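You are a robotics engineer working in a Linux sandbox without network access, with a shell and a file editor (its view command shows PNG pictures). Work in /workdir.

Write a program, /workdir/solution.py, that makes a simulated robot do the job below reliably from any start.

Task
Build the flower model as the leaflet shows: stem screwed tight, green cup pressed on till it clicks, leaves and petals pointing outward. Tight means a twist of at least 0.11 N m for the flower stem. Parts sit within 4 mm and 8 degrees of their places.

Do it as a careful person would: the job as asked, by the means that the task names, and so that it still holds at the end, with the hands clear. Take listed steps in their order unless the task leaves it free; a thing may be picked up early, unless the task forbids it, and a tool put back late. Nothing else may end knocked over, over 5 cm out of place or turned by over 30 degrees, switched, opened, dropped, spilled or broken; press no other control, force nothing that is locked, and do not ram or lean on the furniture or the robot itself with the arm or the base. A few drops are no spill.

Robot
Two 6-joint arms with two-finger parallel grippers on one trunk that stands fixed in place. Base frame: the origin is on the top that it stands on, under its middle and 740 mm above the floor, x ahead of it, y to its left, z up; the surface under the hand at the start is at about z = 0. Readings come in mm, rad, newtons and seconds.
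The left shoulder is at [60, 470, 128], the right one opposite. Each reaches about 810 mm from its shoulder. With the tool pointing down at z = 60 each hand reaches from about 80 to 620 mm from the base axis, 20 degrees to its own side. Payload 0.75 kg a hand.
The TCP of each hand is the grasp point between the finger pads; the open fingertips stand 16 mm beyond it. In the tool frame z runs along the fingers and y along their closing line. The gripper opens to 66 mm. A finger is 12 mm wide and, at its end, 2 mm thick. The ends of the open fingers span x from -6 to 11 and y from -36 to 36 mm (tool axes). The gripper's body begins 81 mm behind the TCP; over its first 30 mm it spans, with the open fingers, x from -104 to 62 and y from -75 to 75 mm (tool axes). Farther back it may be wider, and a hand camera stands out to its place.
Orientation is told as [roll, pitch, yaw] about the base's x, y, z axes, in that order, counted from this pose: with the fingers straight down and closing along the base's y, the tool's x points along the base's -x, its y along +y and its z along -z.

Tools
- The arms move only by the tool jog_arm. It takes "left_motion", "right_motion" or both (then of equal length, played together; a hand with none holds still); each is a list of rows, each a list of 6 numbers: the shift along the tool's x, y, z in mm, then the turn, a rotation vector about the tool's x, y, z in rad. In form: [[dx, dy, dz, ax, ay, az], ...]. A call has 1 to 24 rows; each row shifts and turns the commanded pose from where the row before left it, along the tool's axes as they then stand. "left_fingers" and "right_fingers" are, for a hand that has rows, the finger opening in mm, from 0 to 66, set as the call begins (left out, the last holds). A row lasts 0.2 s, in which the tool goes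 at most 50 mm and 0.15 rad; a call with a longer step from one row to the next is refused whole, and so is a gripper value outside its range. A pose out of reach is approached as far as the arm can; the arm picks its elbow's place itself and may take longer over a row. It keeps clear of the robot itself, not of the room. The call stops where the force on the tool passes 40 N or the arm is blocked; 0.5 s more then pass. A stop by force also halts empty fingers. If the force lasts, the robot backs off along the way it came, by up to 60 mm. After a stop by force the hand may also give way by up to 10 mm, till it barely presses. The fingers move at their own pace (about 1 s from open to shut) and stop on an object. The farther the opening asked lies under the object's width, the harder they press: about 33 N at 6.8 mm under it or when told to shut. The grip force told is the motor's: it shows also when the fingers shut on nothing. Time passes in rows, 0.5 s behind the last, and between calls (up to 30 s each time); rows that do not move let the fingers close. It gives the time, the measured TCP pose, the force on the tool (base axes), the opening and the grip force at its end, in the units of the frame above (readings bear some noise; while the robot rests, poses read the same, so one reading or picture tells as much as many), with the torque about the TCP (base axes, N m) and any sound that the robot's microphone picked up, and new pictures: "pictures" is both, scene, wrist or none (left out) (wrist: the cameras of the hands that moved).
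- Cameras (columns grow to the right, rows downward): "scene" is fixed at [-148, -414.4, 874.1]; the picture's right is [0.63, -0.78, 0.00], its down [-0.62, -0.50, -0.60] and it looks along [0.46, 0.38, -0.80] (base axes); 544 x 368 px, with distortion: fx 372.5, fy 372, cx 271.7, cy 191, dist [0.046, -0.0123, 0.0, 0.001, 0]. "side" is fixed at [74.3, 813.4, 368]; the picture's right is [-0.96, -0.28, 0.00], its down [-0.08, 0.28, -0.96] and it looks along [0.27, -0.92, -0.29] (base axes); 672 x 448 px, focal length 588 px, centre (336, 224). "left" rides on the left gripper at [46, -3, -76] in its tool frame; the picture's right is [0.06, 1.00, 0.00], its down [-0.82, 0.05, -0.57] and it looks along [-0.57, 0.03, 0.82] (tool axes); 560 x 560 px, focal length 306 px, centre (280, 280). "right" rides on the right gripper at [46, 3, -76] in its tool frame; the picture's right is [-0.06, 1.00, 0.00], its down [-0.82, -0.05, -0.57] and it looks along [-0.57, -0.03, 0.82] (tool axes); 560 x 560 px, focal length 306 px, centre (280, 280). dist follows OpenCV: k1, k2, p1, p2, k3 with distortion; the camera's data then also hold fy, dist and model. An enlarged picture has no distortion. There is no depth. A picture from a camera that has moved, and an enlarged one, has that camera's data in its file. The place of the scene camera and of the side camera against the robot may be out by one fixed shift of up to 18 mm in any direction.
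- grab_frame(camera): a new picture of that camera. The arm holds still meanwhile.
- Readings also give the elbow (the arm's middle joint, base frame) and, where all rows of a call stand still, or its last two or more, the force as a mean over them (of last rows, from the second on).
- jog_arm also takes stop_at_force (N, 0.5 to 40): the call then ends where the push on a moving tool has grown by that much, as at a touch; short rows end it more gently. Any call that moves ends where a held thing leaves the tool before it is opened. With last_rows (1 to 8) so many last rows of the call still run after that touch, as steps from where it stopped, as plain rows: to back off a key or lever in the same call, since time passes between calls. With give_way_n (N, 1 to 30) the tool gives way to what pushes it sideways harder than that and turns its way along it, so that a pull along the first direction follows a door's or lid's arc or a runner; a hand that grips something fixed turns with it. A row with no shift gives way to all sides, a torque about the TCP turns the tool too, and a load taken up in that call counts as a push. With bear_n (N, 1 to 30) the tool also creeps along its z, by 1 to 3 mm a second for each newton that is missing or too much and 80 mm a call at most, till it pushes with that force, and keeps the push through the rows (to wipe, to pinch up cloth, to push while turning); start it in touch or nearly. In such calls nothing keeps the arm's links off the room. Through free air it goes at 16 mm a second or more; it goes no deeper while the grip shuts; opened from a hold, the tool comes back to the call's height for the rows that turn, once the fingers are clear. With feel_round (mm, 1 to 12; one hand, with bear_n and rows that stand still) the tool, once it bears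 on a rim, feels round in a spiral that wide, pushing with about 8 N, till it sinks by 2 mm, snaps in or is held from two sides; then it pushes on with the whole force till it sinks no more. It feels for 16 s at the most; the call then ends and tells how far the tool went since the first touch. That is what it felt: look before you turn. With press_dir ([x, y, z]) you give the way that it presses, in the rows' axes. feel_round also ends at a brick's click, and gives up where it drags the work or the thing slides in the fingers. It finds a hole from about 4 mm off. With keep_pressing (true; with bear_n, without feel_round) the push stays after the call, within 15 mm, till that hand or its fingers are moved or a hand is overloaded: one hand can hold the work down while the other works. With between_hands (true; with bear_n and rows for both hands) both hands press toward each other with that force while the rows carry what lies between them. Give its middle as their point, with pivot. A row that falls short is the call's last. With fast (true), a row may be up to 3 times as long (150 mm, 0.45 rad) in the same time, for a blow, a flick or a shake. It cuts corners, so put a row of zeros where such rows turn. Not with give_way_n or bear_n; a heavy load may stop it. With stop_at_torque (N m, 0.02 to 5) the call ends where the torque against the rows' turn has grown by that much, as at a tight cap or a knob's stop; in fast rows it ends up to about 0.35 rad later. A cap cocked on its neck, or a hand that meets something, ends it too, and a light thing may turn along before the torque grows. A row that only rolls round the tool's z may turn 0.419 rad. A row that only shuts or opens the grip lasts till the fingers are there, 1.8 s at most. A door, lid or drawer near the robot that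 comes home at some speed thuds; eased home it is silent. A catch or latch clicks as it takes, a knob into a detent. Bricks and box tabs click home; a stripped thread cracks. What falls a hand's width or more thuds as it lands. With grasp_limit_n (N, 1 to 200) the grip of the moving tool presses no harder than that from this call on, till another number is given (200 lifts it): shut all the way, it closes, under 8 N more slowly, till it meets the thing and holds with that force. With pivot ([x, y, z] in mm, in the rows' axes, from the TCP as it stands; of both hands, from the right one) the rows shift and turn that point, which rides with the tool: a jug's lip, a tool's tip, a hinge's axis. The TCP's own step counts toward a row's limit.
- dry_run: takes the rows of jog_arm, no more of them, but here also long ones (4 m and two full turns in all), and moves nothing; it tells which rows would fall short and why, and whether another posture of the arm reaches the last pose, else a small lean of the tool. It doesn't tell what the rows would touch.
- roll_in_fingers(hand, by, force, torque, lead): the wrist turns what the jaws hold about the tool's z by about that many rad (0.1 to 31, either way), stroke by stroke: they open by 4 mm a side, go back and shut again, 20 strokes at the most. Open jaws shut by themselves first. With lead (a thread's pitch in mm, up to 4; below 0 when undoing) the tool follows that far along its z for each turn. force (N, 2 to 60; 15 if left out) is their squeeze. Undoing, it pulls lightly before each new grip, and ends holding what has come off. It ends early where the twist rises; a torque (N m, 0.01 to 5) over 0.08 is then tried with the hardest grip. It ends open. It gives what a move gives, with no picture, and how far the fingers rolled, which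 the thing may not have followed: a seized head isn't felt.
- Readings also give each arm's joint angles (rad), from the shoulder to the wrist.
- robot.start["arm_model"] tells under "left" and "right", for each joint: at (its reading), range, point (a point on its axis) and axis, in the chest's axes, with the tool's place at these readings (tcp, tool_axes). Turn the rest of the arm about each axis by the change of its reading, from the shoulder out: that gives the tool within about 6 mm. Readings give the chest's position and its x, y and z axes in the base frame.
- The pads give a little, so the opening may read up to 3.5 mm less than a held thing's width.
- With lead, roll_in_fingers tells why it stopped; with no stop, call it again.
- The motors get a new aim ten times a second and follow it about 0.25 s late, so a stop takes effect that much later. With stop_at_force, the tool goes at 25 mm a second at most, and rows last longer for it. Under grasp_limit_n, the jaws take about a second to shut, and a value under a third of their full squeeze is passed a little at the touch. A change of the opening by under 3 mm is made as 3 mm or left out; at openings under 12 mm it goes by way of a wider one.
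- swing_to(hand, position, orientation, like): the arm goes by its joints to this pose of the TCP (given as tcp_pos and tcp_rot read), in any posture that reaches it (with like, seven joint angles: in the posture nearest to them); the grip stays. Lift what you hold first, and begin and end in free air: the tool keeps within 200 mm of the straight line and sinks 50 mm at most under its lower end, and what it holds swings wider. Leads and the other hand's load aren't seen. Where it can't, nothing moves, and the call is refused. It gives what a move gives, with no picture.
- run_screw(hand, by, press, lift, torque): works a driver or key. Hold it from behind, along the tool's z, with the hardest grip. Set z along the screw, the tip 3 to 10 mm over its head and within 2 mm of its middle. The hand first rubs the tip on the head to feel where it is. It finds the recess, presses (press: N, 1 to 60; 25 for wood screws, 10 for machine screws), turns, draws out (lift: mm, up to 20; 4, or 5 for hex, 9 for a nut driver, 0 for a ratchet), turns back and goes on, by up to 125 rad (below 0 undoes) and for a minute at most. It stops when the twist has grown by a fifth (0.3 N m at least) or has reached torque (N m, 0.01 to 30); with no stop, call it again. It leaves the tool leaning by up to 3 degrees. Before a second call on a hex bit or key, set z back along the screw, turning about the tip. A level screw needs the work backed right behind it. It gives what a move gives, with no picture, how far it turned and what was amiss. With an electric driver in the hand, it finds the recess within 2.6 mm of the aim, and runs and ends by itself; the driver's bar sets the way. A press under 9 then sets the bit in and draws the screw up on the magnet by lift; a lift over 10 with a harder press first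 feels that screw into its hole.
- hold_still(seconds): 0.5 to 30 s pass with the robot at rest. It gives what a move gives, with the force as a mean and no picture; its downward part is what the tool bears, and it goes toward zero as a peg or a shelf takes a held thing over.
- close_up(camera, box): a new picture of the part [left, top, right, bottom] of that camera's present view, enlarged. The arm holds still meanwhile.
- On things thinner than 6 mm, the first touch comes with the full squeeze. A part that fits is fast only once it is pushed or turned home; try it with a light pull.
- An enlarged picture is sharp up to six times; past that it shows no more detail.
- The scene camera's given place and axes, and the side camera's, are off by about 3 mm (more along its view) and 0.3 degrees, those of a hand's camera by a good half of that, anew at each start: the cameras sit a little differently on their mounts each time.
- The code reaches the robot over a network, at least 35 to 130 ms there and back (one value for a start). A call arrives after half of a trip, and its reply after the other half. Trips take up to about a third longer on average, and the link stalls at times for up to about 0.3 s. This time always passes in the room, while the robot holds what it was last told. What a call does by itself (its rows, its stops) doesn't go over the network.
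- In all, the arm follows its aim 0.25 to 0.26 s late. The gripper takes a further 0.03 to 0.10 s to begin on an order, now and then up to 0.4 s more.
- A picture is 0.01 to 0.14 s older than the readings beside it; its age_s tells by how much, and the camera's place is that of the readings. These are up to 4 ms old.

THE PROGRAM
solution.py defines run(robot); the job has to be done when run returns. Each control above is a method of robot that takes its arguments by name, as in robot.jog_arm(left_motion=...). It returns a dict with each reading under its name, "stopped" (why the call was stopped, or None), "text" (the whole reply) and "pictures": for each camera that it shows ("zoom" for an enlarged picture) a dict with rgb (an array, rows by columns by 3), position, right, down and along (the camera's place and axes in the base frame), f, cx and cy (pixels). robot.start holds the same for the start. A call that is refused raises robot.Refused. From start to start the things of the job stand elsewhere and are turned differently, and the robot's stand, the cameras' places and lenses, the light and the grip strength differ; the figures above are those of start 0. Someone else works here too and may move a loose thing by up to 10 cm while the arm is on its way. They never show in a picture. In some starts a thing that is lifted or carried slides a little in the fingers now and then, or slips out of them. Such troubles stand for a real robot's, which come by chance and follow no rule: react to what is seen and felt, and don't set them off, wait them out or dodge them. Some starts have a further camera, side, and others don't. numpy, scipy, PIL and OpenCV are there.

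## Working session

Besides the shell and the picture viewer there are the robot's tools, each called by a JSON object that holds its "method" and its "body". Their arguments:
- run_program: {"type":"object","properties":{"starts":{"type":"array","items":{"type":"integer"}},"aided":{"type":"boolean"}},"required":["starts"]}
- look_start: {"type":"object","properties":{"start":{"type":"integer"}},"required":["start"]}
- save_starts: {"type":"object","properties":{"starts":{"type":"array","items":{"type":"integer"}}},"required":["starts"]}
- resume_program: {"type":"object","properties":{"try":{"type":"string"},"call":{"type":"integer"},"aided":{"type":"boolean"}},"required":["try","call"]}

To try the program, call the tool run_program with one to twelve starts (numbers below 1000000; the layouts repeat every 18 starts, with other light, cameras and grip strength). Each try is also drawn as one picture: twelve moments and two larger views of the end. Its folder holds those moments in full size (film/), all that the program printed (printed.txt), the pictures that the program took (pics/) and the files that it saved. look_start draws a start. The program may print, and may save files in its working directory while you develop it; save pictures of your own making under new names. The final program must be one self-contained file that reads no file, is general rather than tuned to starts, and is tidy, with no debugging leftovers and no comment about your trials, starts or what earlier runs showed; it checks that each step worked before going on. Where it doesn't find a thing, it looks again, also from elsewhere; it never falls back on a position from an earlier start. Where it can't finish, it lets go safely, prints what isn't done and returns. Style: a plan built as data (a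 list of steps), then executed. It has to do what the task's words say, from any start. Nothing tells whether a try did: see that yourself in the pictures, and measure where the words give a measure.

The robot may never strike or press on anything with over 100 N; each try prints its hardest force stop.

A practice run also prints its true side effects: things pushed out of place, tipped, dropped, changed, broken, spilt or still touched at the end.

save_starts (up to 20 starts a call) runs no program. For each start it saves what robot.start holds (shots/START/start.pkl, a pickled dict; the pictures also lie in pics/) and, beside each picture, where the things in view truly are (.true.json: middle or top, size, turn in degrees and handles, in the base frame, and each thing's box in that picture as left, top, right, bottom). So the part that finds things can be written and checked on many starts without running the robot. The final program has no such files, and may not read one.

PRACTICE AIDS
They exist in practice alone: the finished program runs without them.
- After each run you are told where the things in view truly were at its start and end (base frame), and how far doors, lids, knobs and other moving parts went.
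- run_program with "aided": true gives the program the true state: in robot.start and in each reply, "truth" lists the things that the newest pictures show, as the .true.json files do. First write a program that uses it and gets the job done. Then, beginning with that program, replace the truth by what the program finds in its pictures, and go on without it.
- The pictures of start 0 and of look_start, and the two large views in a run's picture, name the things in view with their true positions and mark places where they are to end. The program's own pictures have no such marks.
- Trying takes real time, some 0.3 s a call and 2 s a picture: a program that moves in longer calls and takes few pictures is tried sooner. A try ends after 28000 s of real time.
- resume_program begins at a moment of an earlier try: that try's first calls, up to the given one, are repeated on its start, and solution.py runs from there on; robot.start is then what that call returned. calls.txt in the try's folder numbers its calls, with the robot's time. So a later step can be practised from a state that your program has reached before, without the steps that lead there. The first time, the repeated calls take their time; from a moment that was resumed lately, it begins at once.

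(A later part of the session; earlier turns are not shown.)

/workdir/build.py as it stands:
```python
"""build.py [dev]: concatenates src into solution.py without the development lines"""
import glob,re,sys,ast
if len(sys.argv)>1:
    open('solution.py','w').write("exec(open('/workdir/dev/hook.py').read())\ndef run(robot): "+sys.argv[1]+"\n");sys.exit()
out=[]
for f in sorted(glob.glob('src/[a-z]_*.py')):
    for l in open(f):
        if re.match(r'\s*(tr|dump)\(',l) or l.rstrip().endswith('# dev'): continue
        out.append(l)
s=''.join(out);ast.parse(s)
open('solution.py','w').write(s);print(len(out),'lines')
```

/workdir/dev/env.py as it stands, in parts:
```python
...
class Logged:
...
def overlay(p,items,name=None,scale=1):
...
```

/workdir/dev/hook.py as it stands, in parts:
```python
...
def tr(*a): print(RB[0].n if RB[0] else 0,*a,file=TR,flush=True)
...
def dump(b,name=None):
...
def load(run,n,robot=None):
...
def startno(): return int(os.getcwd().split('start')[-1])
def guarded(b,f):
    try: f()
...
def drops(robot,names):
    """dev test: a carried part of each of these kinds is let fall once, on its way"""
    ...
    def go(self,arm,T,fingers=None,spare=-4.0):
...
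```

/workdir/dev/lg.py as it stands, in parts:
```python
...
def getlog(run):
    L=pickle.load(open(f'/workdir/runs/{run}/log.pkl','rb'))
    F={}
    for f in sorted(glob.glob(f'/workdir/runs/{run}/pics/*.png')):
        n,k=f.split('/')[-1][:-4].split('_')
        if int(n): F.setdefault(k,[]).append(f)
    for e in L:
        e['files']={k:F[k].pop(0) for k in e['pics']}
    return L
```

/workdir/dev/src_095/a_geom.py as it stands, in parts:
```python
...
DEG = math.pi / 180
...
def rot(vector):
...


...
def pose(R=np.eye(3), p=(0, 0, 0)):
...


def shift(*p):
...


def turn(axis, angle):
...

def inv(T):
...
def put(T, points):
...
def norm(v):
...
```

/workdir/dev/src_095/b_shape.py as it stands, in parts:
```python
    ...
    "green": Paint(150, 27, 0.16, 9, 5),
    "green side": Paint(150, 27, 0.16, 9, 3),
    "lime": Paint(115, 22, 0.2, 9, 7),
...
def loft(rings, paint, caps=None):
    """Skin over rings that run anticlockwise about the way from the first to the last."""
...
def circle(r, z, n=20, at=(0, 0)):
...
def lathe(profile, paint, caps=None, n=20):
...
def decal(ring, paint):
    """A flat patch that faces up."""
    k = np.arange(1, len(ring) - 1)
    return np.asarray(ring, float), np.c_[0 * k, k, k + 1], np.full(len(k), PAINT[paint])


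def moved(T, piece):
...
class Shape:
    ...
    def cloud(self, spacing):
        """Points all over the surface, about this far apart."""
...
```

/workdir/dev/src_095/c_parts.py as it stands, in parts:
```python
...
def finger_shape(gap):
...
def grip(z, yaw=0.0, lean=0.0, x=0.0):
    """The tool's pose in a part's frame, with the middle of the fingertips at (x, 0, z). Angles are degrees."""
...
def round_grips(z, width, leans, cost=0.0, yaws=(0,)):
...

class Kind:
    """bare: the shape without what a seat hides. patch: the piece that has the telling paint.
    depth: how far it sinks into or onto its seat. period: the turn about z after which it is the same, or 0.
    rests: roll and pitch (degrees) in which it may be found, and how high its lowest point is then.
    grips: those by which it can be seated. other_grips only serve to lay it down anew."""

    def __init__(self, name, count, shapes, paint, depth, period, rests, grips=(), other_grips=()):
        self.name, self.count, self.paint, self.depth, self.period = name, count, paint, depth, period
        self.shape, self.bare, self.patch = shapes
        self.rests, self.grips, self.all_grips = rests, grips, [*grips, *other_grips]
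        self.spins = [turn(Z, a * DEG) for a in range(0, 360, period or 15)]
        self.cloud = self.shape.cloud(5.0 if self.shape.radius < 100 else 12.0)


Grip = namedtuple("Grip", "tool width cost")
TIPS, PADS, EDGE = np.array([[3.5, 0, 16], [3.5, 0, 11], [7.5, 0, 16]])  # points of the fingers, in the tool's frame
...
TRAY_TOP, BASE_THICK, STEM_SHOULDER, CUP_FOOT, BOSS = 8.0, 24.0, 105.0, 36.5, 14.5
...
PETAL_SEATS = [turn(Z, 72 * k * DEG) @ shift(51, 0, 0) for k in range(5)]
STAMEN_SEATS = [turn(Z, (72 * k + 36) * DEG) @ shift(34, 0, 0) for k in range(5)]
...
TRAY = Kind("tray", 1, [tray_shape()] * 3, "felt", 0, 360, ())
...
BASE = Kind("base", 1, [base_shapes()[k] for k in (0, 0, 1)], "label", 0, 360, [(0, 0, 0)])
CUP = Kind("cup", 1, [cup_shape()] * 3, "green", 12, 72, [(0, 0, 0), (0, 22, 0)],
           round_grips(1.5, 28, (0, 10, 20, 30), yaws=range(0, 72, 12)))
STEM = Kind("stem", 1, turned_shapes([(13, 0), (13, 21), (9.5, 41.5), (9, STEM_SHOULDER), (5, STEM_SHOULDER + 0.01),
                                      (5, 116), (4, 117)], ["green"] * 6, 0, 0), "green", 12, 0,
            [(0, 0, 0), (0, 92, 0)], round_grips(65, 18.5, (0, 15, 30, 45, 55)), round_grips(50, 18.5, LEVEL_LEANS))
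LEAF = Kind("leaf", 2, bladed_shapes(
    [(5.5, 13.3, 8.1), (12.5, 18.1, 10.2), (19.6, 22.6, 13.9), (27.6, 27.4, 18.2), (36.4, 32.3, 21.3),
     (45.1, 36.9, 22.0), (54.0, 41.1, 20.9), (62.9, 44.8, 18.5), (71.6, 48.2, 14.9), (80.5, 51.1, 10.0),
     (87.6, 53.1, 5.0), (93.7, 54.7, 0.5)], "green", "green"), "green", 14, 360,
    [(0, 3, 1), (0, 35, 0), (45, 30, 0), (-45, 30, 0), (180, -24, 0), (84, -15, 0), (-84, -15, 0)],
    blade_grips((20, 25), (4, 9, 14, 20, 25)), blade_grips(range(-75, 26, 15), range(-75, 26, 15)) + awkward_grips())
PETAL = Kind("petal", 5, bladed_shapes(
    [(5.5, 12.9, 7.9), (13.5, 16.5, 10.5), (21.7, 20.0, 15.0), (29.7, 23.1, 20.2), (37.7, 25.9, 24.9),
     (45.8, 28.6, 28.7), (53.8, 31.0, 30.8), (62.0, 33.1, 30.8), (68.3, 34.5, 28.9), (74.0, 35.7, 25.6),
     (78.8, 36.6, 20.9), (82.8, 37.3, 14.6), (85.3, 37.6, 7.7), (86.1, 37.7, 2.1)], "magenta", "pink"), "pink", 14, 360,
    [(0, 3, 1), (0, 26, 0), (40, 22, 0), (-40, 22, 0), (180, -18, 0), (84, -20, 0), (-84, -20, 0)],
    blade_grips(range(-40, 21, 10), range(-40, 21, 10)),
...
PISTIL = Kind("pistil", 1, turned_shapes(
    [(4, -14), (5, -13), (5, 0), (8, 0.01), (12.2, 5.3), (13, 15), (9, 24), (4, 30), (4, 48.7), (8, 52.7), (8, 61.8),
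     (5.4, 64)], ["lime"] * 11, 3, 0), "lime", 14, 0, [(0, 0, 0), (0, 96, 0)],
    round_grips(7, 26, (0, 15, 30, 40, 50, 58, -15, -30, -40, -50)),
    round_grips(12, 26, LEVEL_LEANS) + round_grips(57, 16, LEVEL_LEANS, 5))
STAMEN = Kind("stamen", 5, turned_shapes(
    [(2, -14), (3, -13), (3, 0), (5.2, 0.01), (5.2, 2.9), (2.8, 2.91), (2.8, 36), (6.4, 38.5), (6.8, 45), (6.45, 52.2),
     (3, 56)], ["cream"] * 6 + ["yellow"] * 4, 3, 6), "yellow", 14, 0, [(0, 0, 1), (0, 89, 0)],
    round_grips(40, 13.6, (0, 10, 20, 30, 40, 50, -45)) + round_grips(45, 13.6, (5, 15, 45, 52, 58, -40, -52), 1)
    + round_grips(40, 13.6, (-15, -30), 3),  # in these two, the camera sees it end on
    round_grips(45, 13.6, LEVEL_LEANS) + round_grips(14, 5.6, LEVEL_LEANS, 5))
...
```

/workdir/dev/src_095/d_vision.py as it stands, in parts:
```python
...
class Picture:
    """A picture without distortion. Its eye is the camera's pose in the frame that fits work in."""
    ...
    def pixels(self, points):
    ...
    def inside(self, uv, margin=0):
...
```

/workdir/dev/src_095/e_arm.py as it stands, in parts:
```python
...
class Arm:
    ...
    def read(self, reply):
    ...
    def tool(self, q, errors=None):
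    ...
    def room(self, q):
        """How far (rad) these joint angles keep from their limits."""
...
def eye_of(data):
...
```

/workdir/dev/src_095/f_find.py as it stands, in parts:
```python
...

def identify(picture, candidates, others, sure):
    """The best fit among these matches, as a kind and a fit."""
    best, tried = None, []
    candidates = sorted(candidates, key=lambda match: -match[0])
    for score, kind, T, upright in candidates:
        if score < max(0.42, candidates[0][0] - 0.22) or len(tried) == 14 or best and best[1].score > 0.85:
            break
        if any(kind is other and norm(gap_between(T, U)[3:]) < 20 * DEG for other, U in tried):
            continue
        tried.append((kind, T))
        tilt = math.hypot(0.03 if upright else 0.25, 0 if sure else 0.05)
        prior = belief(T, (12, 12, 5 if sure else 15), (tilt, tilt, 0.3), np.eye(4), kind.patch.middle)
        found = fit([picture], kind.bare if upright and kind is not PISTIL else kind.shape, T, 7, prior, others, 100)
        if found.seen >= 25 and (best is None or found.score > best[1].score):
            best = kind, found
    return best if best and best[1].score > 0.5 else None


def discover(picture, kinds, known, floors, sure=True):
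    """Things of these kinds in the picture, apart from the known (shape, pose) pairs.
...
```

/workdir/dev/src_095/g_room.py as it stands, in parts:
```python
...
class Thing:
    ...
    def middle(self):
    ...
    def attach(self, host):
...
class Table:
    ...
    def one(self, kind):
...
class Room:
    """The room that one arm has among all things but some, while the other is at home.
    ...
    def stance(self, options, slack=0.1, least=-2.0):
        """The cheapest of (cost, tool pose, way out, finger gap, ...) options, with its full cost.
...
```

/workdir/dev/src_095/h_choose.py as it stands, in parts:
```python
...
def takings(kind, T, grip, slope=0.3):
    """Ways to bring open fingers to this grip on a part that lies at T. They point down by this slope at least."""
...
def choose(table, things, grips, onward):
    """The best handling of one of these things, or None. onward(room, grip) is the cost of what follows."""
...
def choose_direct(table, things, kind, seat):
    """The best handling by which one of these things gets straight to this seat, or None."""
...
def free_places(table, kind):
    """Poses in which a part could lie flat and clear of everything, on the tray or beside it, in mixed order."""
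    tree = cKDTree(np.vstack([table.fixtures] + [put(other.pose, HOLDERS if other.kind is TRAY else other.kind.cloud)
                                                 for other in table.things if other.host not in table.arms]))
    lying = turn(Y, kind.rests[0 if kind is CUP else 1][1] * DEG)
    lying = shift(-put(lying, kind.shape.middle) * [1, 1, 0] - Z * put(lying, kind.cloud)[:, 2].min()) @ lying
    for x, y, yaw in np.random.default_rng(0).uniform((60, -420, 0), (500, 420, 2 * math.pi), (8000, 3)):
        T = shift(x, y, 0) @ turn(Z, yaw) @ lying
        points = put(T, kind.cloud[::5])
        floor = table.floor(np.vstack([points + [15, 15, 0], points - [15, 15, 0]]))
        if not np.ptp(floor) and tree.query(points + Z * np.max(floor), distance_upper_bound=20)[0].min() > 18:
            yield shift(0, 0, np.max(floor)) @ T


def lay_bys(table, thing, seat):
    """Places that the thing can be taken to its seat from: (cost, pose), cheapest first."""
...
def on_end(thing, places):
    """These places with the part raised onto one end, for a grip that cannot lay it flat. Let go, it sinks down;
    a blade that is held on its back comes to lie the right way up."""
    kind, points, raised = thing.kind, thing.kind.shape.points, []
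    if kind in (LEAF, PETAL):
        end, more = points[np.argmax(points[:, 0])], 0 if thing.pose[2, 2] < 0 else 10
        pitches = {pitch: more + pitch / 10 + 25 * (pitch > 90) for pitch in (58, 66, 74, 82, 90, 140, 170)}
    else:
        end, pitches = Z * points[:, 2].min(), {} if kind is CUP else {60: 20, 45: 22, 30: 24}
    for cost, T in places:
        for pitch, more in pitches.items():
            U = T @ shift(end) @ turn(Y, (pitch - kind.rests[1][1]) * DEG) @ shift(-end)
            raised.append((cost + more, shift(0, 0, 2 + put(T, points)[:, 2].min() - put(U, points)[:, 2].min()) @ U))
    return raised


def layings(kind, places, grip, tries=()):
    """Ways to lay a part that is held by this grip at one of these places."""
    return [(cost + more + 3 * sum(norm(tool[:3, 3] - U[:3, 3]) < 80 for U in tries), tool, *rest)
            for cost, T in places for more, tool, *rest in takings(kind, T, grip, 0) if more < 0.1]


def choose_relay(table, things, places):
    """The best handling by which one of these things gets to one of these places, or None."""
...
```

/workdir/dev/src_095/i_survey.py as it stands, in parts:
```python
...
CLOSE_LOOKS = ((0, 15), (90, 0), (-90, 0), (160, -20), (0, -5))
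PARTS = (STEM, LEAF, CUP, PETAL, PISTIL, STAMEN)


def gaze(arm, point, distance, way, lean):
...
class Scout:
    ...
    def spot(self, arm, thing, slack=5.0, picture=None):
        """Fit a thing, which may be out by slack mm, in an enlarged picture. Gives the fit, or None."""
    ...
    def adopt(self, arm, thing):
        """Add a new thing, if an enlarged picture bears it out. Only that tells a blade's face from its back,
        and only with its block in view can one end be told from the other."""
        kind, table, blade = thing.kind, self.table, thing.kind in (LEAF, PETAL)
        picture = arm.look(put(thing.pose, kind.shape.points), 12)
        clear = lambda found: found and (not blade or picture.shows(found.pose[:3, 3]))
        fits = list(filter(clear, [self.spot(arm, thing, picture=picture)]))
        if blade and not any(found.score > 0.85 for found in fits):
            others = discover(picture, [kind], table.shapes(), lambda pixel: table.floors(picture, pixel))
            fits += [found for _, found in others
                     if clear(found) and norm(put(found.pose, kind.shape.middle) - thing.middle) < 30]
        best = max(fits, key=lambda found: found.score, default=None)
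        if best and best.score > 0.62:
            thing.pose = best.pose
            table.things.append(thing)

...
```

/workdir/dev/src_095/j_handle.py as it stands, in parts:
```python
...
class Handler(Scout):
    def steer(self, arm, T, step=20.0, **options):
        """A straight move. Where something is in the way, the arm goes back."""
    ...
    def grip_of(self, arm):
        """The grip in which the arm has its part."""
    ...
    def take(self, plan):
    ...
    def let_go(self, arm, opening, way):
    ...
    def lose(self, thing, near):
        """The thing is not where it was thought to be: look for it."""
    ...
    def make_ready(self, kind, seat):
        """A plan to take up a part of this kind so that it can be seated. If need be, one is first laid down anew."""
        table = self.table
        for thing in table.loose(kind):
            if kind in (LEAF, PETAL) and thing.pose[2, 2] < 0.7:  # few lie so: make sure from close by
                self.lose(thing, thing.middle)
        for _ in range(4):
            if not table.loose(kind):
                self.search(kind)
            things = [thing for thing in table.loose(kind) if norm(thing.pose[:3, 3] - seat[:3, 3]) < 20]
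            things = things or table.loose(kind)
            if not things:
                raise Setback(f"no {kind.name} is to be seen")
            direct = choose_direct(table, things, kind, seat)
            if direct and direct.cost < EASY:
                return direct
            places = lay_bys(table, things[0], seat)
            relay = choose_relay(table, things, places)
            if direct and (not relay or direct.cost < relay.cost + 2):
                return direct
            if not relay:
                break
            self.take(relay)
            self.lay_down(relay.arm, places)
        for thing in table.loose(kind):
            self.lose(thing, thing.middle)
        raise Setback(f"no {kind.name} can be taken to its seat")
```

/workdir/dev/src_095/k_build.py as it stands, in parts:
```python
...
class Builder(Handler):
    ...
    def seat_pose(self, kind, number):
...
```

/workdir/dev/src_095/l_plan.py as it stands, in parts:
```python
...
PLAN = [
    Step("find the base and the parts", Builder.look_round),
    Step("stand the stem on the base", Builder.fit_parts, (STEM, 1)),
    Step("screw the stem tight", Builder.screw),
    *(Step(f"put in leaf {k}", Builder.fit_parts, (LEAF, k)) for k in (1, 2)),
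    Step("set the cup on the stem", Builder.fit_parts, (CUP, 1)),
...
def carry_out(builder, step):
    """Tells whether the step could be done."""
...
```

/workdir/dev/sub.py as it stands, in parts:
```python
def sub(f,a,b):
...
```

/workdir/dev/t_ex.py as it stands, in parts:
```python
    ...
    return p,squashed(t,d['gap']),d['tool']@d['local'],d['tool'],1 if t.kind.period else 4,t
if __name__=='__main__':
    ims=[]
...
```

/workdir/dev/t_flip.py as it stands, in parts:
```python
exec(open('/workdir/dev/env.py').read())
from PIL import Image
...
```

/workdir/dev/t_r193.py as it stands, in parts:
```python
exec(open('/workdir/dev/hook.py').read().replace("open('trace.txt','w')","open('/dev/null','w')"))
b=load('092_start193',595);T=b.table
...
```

View /tmp/m.png

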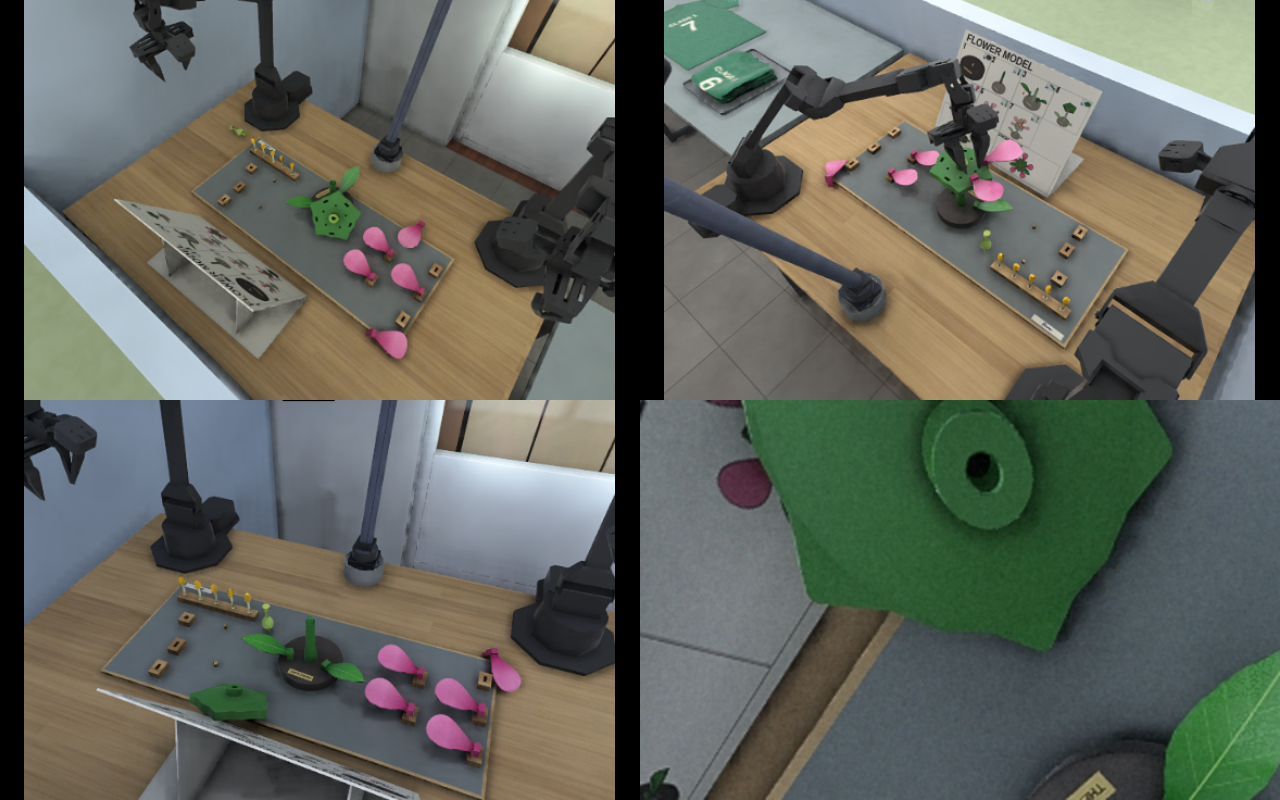

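```bash
cd /workdir; cat dev/env.py; cat src/a_geom.py | sed -n 1,120p | grep -n "^def " ; head -c 700 runs/075_start79/calls.log; echo; grep -n "" runs/075_start79/trace.txt | awk '$1+0>0' | grep -E ":(30[0-9]|31[0-9]|32[0-9]|33[0-9]) " | cut -c1-170 | head -30
```

```text
"""development harness: loads src, wraps the robot with a log, saves overlays"""
import sys,glob,pickle,os,time,json
for _f in sorted(glob.glob('/workdir/src/[a-z]_*.py')): exec(compile(open(_f).read(),_f,'exec'))
np.set_printoptions(precision=2,suppress=True,linewidth=170)
class Logged:
    def __init__(s,robot,start=None):
        s.r=robot;s.start=start or robot.start;s.n=0;s.h='left';s.Refused=robot.Refused;s.f=open('calls.log','w')
    def __getattr__(s,name):
        def f(**kw):
            r=getattr(s.r,name)(**kw);s.n+=1
            short={k:(len(v) if 'motion' in k else v) for k,v in kw.items()}
            extra=[l for l in r['text'].split('\n') if not l.startswith(('left_','right_','chest','time','left joints','right joints'))]
            h='left' if 'left_motion' in kw or kw.get('hand')=='left' else 'right' if 'right_motion' in kw or 'hand' in kw else s.h;s.h=h
            s.f.write(f"{s.n} t={r.get('time')} {name} {short} "+(f"pos {r[h+'_tcp_pos']} F {r[h+'_ft_force']} M {r[h+'_moment']} gap {r[h+'_finger_gap']} {r[h+'_grasp_force']}" if h+'_tcp_pos' in r else '')+(f" | {' | '.join(extra)}" if name not in('close_up','grab_frame') else '')+'\n');s.f.flush()
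            return r
        return f
def overlay(p,items,name=None,scale=1):
    im=cv2.resize(np.clip(p.rgb,0,255).astype(np.uint8)[...,::-1].copy(),None,fx=scale,fy=scale,interpolation=cv2.INTER_CUBIC)
    for it in items:
        sh,T=it[:2]
        scr=joined([p.triangles(*o) for o in p.screens]) if p.screens else None
        l=outline(p,sh,T,scr,150)
        if l is None: continue
        for u in l.uv: cv2.circle(im,tuple(((u*scale-0.5)*16).astype(int)),10,it[2] if len(it)>2 else (255,255,0),-1,cv2.LINE_AA,4)
    if name: cv2.imwrite(name,im)
    return im
def show(T): return f'{T[:3,3].round(1)} {(rotvec(T)/DEG).round(1)}'
20:def rot(vector):
24:def rotvec(R):
28:def pose(R=np.eye(3), p=(0, 0, 0)):
34:def shift(*p):
38:def turn(axis, angle):
42:def inv(T):
46:def put(T, points):
50:def step_of(d):
55:def gap_between(A, B):
61:def blend(A, B, share):
65:def norm(v):
69:def unit(v):
73:def wrap(angle, period=2 * math.pi):
77:def heading(v):
81:def angle_between(a, b):
85:def swing(a, b):
93:def tool_pose(p, yaw=0.0, lean=0.0):
98:def ramp(x, low, high):
1 t=3.4 jog_arm {'left_motion': 14, 'left_fingers': 66.0} pos [358.4, 496.0, 330.7] F [7.0, 0.0, 4.9] M [-0.1, 0.15, 0.0] gap 65.9 0.1 | 
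2 t=6.2 jog_arm {'right_motion': 11, 'right_fingers': 66.0} pos [359.1, -496.4, 327.2] F [-6.6, 0.5, -6.3] M [0.04, -0.1, 0.03] gap 65.9 0.1 | 
3 t=8.7 jog_arm {'left_motion': 9} pos [197.6, 168.3, 319.5] F [-3.2, 7.0, -5.3] M [0.13, -0.03, -0.01] gap 65.9 0.0 | 
4 t=None grab_frame {'camera': 'left'} 
5 t=None close_up {'camera': 'left', 'box': [379, 0, 560, 181]} 
6 t=12.3 jog_arm {'left_motion': 13} pos [255.6, 194.1, 317.5] F [3.2, -6.0, 2.9] M [-0.09, -0.01, -0.03] gap 65.9 0.1 | 
7 t=None grab_frame {'camera': 'left'} 
8 t=None close_up {'camera': 'l
167:303 TAKE cup right cost 0.1 lean 10 off [ 3.8 -1.7 18.1] gap 27.2
168:305  fit in_fingers cup 0.97 231 [ 407.2 -197.7   49.2] tilt 0.9 d [-0.2 -0.6 -0.3] [-0.9 -0.8 -0.3]
169:305 EXAMINED 0 0.97 231 [-0.2 -0.6 -0.3 -0.9 -0.8 -0.3] True
170:311 DROPPED cup [296. -42. 192.]
171:311 SETBACK the right arm was stopped: the held thing left the tool
172:311 STATE setback
```

```bash
cd /workdir; cat > dev/t_over.py <<'EOF'
exec(open('/workdir/dev/env.py').read())
from PIL import Image
MOUNT={s:eye_of(dict(position=[46,3*k,-76],right=[-.06*k,1,0],down=[-.82,-.05*k,-.57],along=[-.57,-.03*k,.82])) for s,k in(('right',1),('left',-1))}
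def pic(f,side):
    d=json.load(open(f+'.json'));d['rgb']=np.array(Image.open(f).convert('RGB'));e=eye_of(d);return Picture(d,e,(1,1,1),[(finger_shape(66),e@inv(MOUNT[side]))])
def shape2(cap):
    fifth = ((63.0, 0), (62.55, 18), (75.8, 34.3), (76.5, 36), (75.8, 37.7), (62.55, 54))
    rim = np.array([rot(Z * (72 * k + a) * DEG) @ X * r for k in range(5) for r, a in fifth])
    return Shape(loft([rim - 15 * Z, rim], "green side", ("green side", "green")),
                 lathe([(16, -CUP_FOOT), (16, -23), (60, -15.1)], "blank",(cap,"blank")),
                 decal(circle(5.3, -CUP_FOOT - 0.02)[::-1], "hole"),
                 lathe([(14, 0), (14, BOSS)], "blank", ("blank", "lime"), 24),
                 decal(circle(5.3, BOSS + 0.02), "hole"), *map(slot_mark, PETAL_SEATS),
                 *(moved(T, decal(circle(3.3, 0.02, 16), "hole")) for T in STAMEN_SEATS))
KS={'now':CUP,
 'steep':Kind('cup',1,[CUP.shape]*3,'green',12,72,[(0,22,0),(0,45,0)]),
 'over':Kind('cup',1,[shape2('blank')]*3,'green',12,72,[(180,-12,0),(180,-35,0)]),
 'overcap':Kind('cup',1,[shape2('green')]*3,'green',12,72,[(180,-12,0),(180,-35,0)])}
def test(run,lo,hi,at,out):
    ims=[];side='right'
    for f in sorted(glob.glob(f'/workdir/runs/{run}/pics/*.png')):
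        n,w=os.path.basename(f)[:-4].split('_');n=int(n)
        if w in('left','right'): side=w
        if not lo<=n<=hi or w in('scene','side'): continue
        p=pic(f,side)
        if not p.inside(p.pixels(np.array(at,float)),0): continue
        s=f'{n} {w:5}';its=[]
        for (name,K),c in zip(KS.items(),((0,0,255),(255,0,255),(255,255,0),(0,255,255))):
            F=[x for _,x in discover(p,[K],[],lambda px:[8],False) if norm(put(x.pose,K.shape.middle)[:2]-at[:2])<70]
            if F:
                x=max(F,key=lambda x:x.score);s+=f' | {name} {x.score:.2f} n{x.seen} {put(x.pose,K.shape.middle).round()} t{math.acos(x.pose[2,2])/DEG:.0f}'
                if name in out: its.append((K.shape,x.pose,c))
            else: s+=f' | {name} -'
        print(s,flush=True)
        if w=='zoom': ims.append(cv2.resize(overlay(p,its),(400,400)))
    return ims
if __name__=='__main__':
    a=test('096_start234',396,432,[504,-101,57],('overcap',))
    b=test('096_start234',0,60,[400,-195,34],('overcap',))
    ims=(a[:6]+b[:4]+[np.zeros((400,400,3),np.uint8)]*10)[:10]
    cv2.imwrite('/tmp/m.png',np.vstack([np.hstack(ims[:5]),np.hstack(ims[5:])]))
EOF
timeout 570 python3 dev/t_over.py
```

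```text
Traceback (most recent call last):
  File "/workdir/dev/t_over.py", line 38, in <module>
    a=test('096_start234',396,432,[504,-101,57],('overcap',))
  File "/workdir/dev/t_over.py", line 25, in test
    p=pic(f,side)
  File "/workdir/dev/t_over.py", line 5, in pic
    d=json.load(open(f+'.json'));d['rgb']=np.array(Image.open(f).convert('RGB'));e=eye_of(d);return Picture(d,e,(1,1,1),[(finger_shape(66),e@inv(MOUNT[side]))])
                ~~~~^^^^^^^^^^^
FileNotFoundError: [Errno 2] No such file or directory: '/workdir/runs/096_start234/pics/396_right.png.json'
```

View /tmp/m.png

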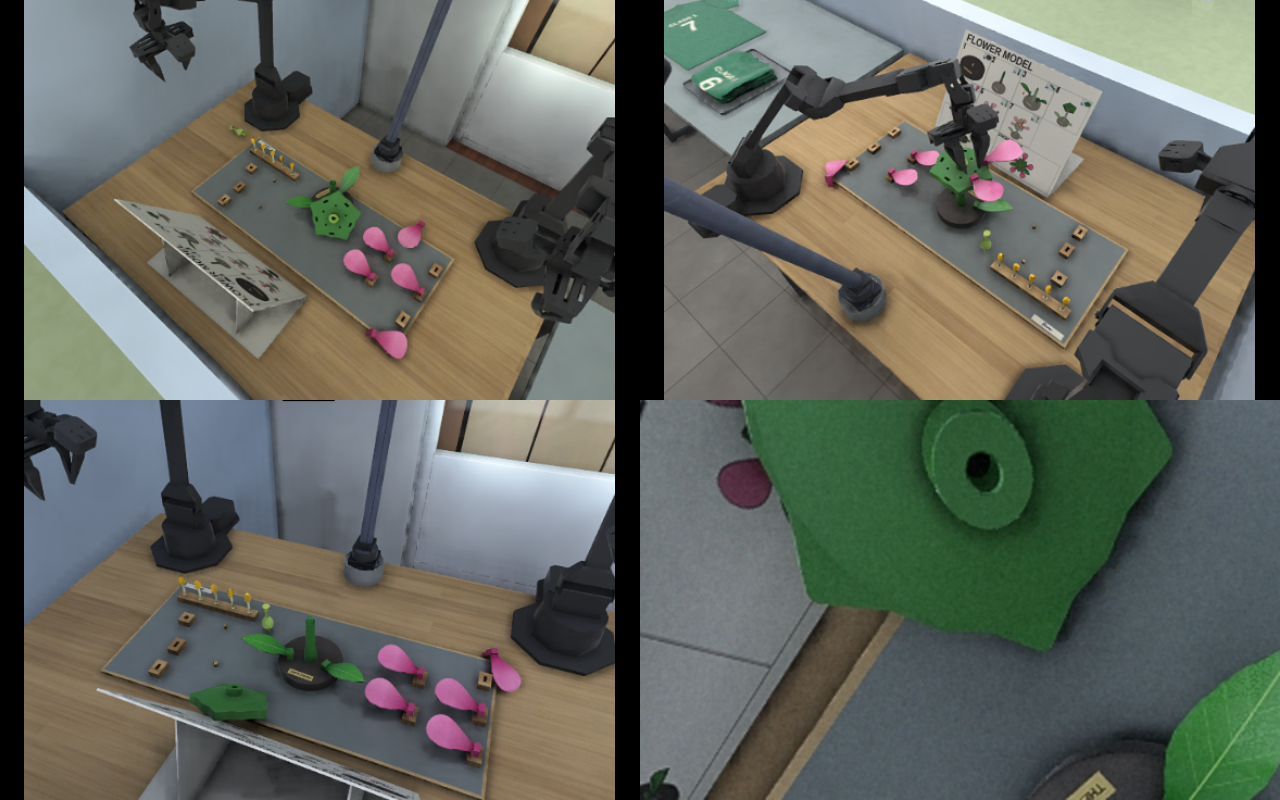

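```bash
cd /workdir; sed -i "s/open(f+'.json')/open(f[:-4]+'.json')/" dev/t_over.py; timeout 570 python3 dev/t_over.py
```

```text
396 right | now 0.50 n162 [ 501. -113.   45.] t32 | steep 0.50 n162 [ 501. -113.   45.] t32 | over 0.79 n160 [ 486. -117.   45.] t148 | overcap 0.71 n160 [ 487. -117.   45.] t148
397 zoom  | now - | steep - | over 0.72 n158 [ 487. -108.   45.] t148 | overcap 0.63 n161 [ 487. -117.   45.] t147
399 right | now - | steep - | over 0.98 n175 [ 490. -112.   50.] t148 | overcap 0.74 n183 [ 492. -111.   48.] t153
401 right | now - | steep - | over 0.66 n152 [ 498. -105.   36.] t151 | overcap 0.51 n156 [ 498. -104.   37.] t152
402 zoom  | now - | steep - | over - | overcap -
408 right | now - | steep 0.61 n197 [ 530. -101.   64.] t35 | over 0.97 n125 [ 516. -105.   63.] t145 | overcap 0.90 n154 [ 517. -104.   62.] t145
409 zoom  | now 0.60 n199 [ 530. -101.   64.] t35 | steep 0.60 n199 [ 530. -101.   64.] t35 | over 0.93 n200 [ 516. -106.   63.] t145 | overcap 0.85 n200 [ 516. -106.   63.] t145
413 right | now - | steep - | over - | overcap -
418 right | now - | steep - | over - | overcap -
421 left  | now - | steep - | over - | overcap -
426 left  | now 0.58 n195 [ 510. -101.   55.] t36 | steep 0.58 n196 [509. -99.  57.] t36 | over 0.72 n138 [495. -94.  56.] t145 | overcap 0.60 n152 [ 504. -113.   43.] t156
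427 zoom  | now 0.57 n195 [ 510. -101.   55.] t36 | steep 0.57 n195 [ 510. -101.   55.] t36 | over 0.88 n185 [ 496. -106.   53.] t144 | overcap -
431 left  | now - | steep - | over - | overcap -
0 left  | now 0.99 n72 [ 407. -202.   36.] t2 | steep - | over 0.71 n61 [ 395. -198.   56.] t142 | overcap 0.72 n56 [ 393. -198.   56.] t144
0 right | now 0.97 n176 [ 409. -189.   42.] t2 | steep 0.98 n176 [ 421. -194.   42.] t2 | over 0.86 n179 [ 416. -180.   42.] t178 | overcap 0.87 n175 [ 417. -179.   40.] t177
8 left  | now 0.98 n198 [ 402. -193.   34.] t1 | steep 0.98 n200 [ 406. -200.   33.] t1 | over 0.89 n108 [ 414. -190.   40.] t179 | overcap 0.85 n127 [ 406. -200.   40.] t179
29 right | now 0.91 n194 [ 393. -211.   30.] t2 | steep 0.91 n194 [ 393. -211.   31.] t2 | over 0.90 n190 [ 395. -212.   34.] t176 | overcap 0.84 n192 [ 391. -205.   35.] t177
50 right | now 0.88 n192 [ 393. -212.   30.] t2 | steep 0.89 n192 [ 394. -199.   30.] t2 | over 0.87 n184 [ 406. -201.   33.] t175 | overcap 0.82 n187 [ 395. -213.   34.] t177
51 zoom  | now 0.95 n191 [ 393. -211.   30.] t2 | steep 0.95 n193 [ 394. -198.   30.] t2 | over 0.83 n184 [ 389. -205.   38.] t178 | overcap 0.70 n186 [ 393. -211.   37.] t178
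```

```bash
cd /workdir; grep -n "rests" src/*.py | cut -c1-150; sed -n 93,97p src/a_geom.py; cat > /tmp/edit.py <<'EOF'
exec(open('dev/sub.py').read())
sub('c_parts','''                 decal(circle(5.3, BOSS + 0.02), "hole"), *map(slot_mark, PETAL_SEATS),
''','''                 decal(circle(5.3, BOSS + 0.02), "hole"), decal(circle(5.3, -CUP_FOOT - 0.02)[::-1], "hole"),
                 *map(slot_mark, PETAL_SEATS),
''')
sub('c_parts','''"""A flat patch that faces up."""''' if 0 else '''class Kind:
''','''def foot_grips():
    """Aslant on the foot of a cup that lies upside down, so that the hand can stand it on its rim."""
    return [Grip(turn(Z, yaw * DEG) @ grip(-27.5, way, lean if way == 0 else -lean, 4), 32, (135 - lean) / 10)
            for lean in (135, 125) for way in (0, 180) for yaw in (-12, 0, 12)]


class Kind:
''')
sub('c_parts','''    rests: roll and pitch (degrees) in which it may be found, and how high its lowest point is then.
''','''    rests: roll and pitch (degrees) in which it may be found, and how high its lowest point is then. It is laid down
    in the second.
''')
sub('c_parts','''"green", 12, 72, [(0, 0, 0), (0, 22, 0)],
           round_grips(1.5, 28, (0, 10, 20, 30), yaws=range(0, 72, 12)))
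''','''"green", 12, 72, [(0, 22, 0), (0, 0, 0), (0, 45, 0), (180, 12, 0), (180, 35, 0)],
           round_grips(1.5, 28, (0, 10, 20, 30), yaws=range(0, 72, 12)), foot_grips())
''')
sub('f_find','''def identify(picture,''','''def handicapped(kind, found):
    """A cup that is upside down shows little but its outline, which also fits one that is not."""
    return found._replace(score=found.score - 0.15) if found and kind is CUP and found.pose[2, 2] < 0 else found


def identify(picture,''')
sub('f_find','''others, 100)
        if found.seen''','''others, 100)
        found = handicapped(kind, found)
        if found.seen''')
sub('h_choose','kind.rests[0 if kind is CUP else 1][1]','kind.rests[1][1]')
sub('h_choose','''    a blade that is held on its back comes to lie the right way up."""''','''    a blade or a cup that is held upside down comes to lie the right way up."""''')
sub('h_choose','''    else:
        end, pitches = Z * points[:, 2].min(), {} if kind is CUP else {60: 20, 45: 22, 30: 24}
''','''    elif kind is CUP:
        end, pitches = points[np.argmax(points[:, 0])], {63: 10, 71: 11}
    else:
        end, pitches = Z * points[:, 2].min(), {60: 20, 45: 22, 30: 24}
''')
sub('h_choose','''    """Ways to lay a part that is held by this grip at one of these places."""
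    return [(cost + more + 3 * sum(norm(tool[:3, 3] - U[:3, 3]) < 80 for U in tries), tool, *rest)
            for cost, T in places for more, tool, *rest in takings(kind, T, grip, 0) if more < 0.1]
''','''    """Ways to lay a part that is held by this grip at one of these places. From under a cup, the way out is long."""
    far = 2.4 if kind is CUP and grip.tool[2, 2] > 0 else 1
    return [(cost + more + 3 * sum(norm(tool[:3, 3] - U[:3, 3]) < 80 for U in tries), tool, far * out, *rest)
            for cost, T in places for more, tool, out, *rest in takings(kind, T, grip, 0) if more < 0.1]
''')
sub('i_survey','''        """Add a new thing, if an enlarged picture bears it out. Only that tells a blade's face from its back,
        and only with its block in view can one end be told from the other."""
        kind, table, blade = thing.kind, self.table, thing.kind in (LEAF, PETAL)
''','''        """Add a new thing, if an enlarged picture bears it out. Only that tells which way round a flat part lies,
        and only with its block or boss in view."""
        kind, table, flat = thing.kind, self.table, thing.kind in FLAT
''')
sub('i_survey','(not blade or picture','(not flat or picture')
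sub('i_survey','[self.spot(arm, thing, picture=picture)]))\n        if blade and','[handicapped(kind, self.spot(arm, thing, picture=picture))]))\n        if flat and')
sub('i_survey','PARTS = (STEM, LEAF, CUP, PETAL, PISTIL, STAMEN)\n','PARTS = (STEM, LEAF, CUP, PETAL, PISTIL, STAMEN)\nFLAT = (LEAF, CUP, PETAL)\n')
sub('j_handle','if kind in (LEAF, PETAL) and thing.pose[2, 2] < 0.7:','if kind in FLAT and thing.pose[2, 2] < 0.7:')
EOF
python3 /tmp/edit.py; cat > dev/t_over2.py <<'EOF'
exec(open('/workdir/dev/hook.py').read())
for g in CUP.all_grips[24::3]: print('z',g.tool[:3,2],'x',g.tool[:3,0],'tips',put(g.tool,TIPS),g.cost, 'finger-cup min', cKDTree(CUP.shape.cloud(1.5)).query(put(g.tool,finger_shape(43).cloud(2)))[0].min().round(1))
b=load('075_start79',311);t=b.table;cup=t.one(CUP);cup.attach(None)
seat=b.seat_pose(CUP,0);print('base',t.one(BASE).middle,'tray',t.one(TRAY).middle)
for xy,tilt,yaw in(((400,-170),12,0),((400,-170),12,130),((150,-150),12,250),((470,-100),35,180)):
    T=turn(Z,yaw*DEG)@turn(Y,tilt*DEG)@turn(X,math.pi);cup.pose=shift(*xy,8-put(T,CUP.shape.points)[:,2].min())@T
    t0=time.time();places=lay_bys(t,cup,seat);t1=time.time();r=choose_relay(t,[cup],places)
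    print(xy,tilt,yaw,len(places),'%.0fs %.0fs'%(t1-t0,time.time()-t1),choose_direct(t,[cup],CUP,seat),r and (round(r.cost,1),r.arm.side,r.tool[:3,2],r.tool[:3,0]))
    if r:
        c,o=Room(t,r.arm,cup).stance(layings(CUP,places,r.grip));print('   lay',round(c,1),o[1][:3,3],o[1][:3,2],o[1][:3,0])
EOF
cd /tmp; timeout 500 python3 /workdir/dev/t_over2.py
```

```text
src/c_parts.py:94:    rests: roll and pitch (degrees) in which it may be found, and how high its lowest point is then.
src/c_parts.py:97:    def __init__(self, name, count, shapes, paint, depth, period, rests, grips=(), other_grips=()):
src/c_parts.py:100:        self.rests, self.grips, self.all_grips = rests, grips, [*grips, *other_grips]
src/f_find.py:8:    for roll, pitch, height in kind.rests:
src/h_choose.py:53:    lying = turn(Y, kind.rests[0 if kind is CUP else 1][1] * DEG)
src/h_choose.py:92:            U = T @ shift(end) @ turn(Y, (pitch - kind.rests[1][1]) * DEG) @ shift(-end)
def tool_pose(p, yaw=0.0, lean=0.0):
    """Fingers down, the camera looking toward yaw; lean tips the fingers that way."""
    return pose(rot(Z * yaw) @ rot(-Y * lean) @ DOWN, p)


z [ 0.69 -0.15  0.71] x [ 0.69 -0.15 -0.71] tips [  3.91  -0.83 -27.5 ] 0.0 finger-cup min 2.1
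z [ 0.69 -0.15  0.71] x [-0.69  0.15  0.71] tips [  3.91  -0.83 -27.5 ] 0.0 finger-cup min 2.0
z [ 0.8  -0.17  0.57] x [ 0.56 -0.12 -0.82] tips [  3.91  -0.83 -27.5 ] 1.0 finger-cup min 1.6
z [ 0.8  -0.17  0.57] x [-0.56  0.12  0.82] tips [  3.91  -0.83 -27.5 ] 1.0 finger-cup min 1.5
base [273.83 -23.03  26.51] tray [348.44 -30.67  10.32]
(400, -170) 12 0 816 5s 1s None (np.float64(11.5), 'right', array([-0.07,  0.7 , -0.71]), array([0.22, 0.7 , 0.68]))
   lay 10.3 [ 100.11 -232.57   56.96] [ 0.95 -0.12 -0.3 ] [-0.31 -0.16 -0.94]
(400, -170) 12 130 816 4s 1s None (np.float64(11.4), 'right', array([-0.45,  0.31, -0.84]), array([-0.64,  0.54,  0.55]))
   lay 10.3 [ 100.11 -232.57   56.96] [ 0.95 -0.12 -0.3 ] [-0.31 -0.16 -0.94]
(150, -150) 12 250 453 4s 2s None (np.float64(11.7), 'left', array([-0.19, -0.51, -0.84]), array([-0.29, -0.79,  0.54]))
   lay 10.6 [123.82 127.1   57.15] [ 0.95 -0.01 -0.31] [-0.31  0.   -0.95]
(470, -100) 35 180 813 4s 2s None (np.float64(11.6), 'right', array([ 0.12,  0.61, -0.78]), array([-0.7 ,  0.61,  0.38]))
   lay 10.3 [ 100.11 -232.57   56.96] [ 0.95 -0.12 -0.3 ] [-0.31 -0.16 -0.94]
```

```bash
cd /workdir; cat >> dev/hook.py <<'EOF'
def overturn(robot):
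    """dev test: the cup is laid upside down somewhere; then the plan goes on"""
    global ATTEMPTS
    ATTEMPTS=5;RB[0]=Logged(robot);b=Builder(RB[0]);t=b.table
    def f():
        for s in PLAN[:5]:
            if not carry_out(b,s): return
        cup=t.one(CUP);pts=CUP.shape.points;rng=np.random.default_rng(startno());places=[];aim=rng.uniform((150,-300),(450,100))
        for T,_ in zip(free_places(t,CUP),range(400)):
            U=T@shift(-63,0,0)@turn(Y,108*DEG)@shift(-63,0,0)
            places.append((norm(T[:2,3]-aim)/30,shift(0,0,2+put(T,pts)[:,2].min()-put(U,pts)[:,2].min())@U))
        plan=choose(t,[cup],CUP.grips,lambda room,g:room.stance(layings(CUP,places,g))[0]);arm=plan.arm
        b.take(plan);o=Room(t,arm).stance(layings(CUP,places,b.grip_of(arm)),0.06)[1]
        b.go(arm,shift(0,0,24)@o[1]);b.steer(arm,o[1],4);b.let_go(arm,46,2.4*o[2]+20*Z);tr('OVERTURNED',cup.middle.round())
        b.lose(cup,cup.middle);dump(b,'overturned')
        for s in PLAN[5:7]:
            if not carry_out(b,s): return
        print('cup on')
    guarded(b,f)
def cup_drop(robot):
    del PLAN[7:];drops(robot,['cup'])
EOF
python3 build.py "overturn(robot) if startno()!=234 else (PLAN.__delitem__(slice(7,None)), whole(robot,5))"
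```

```text
(no output)
```

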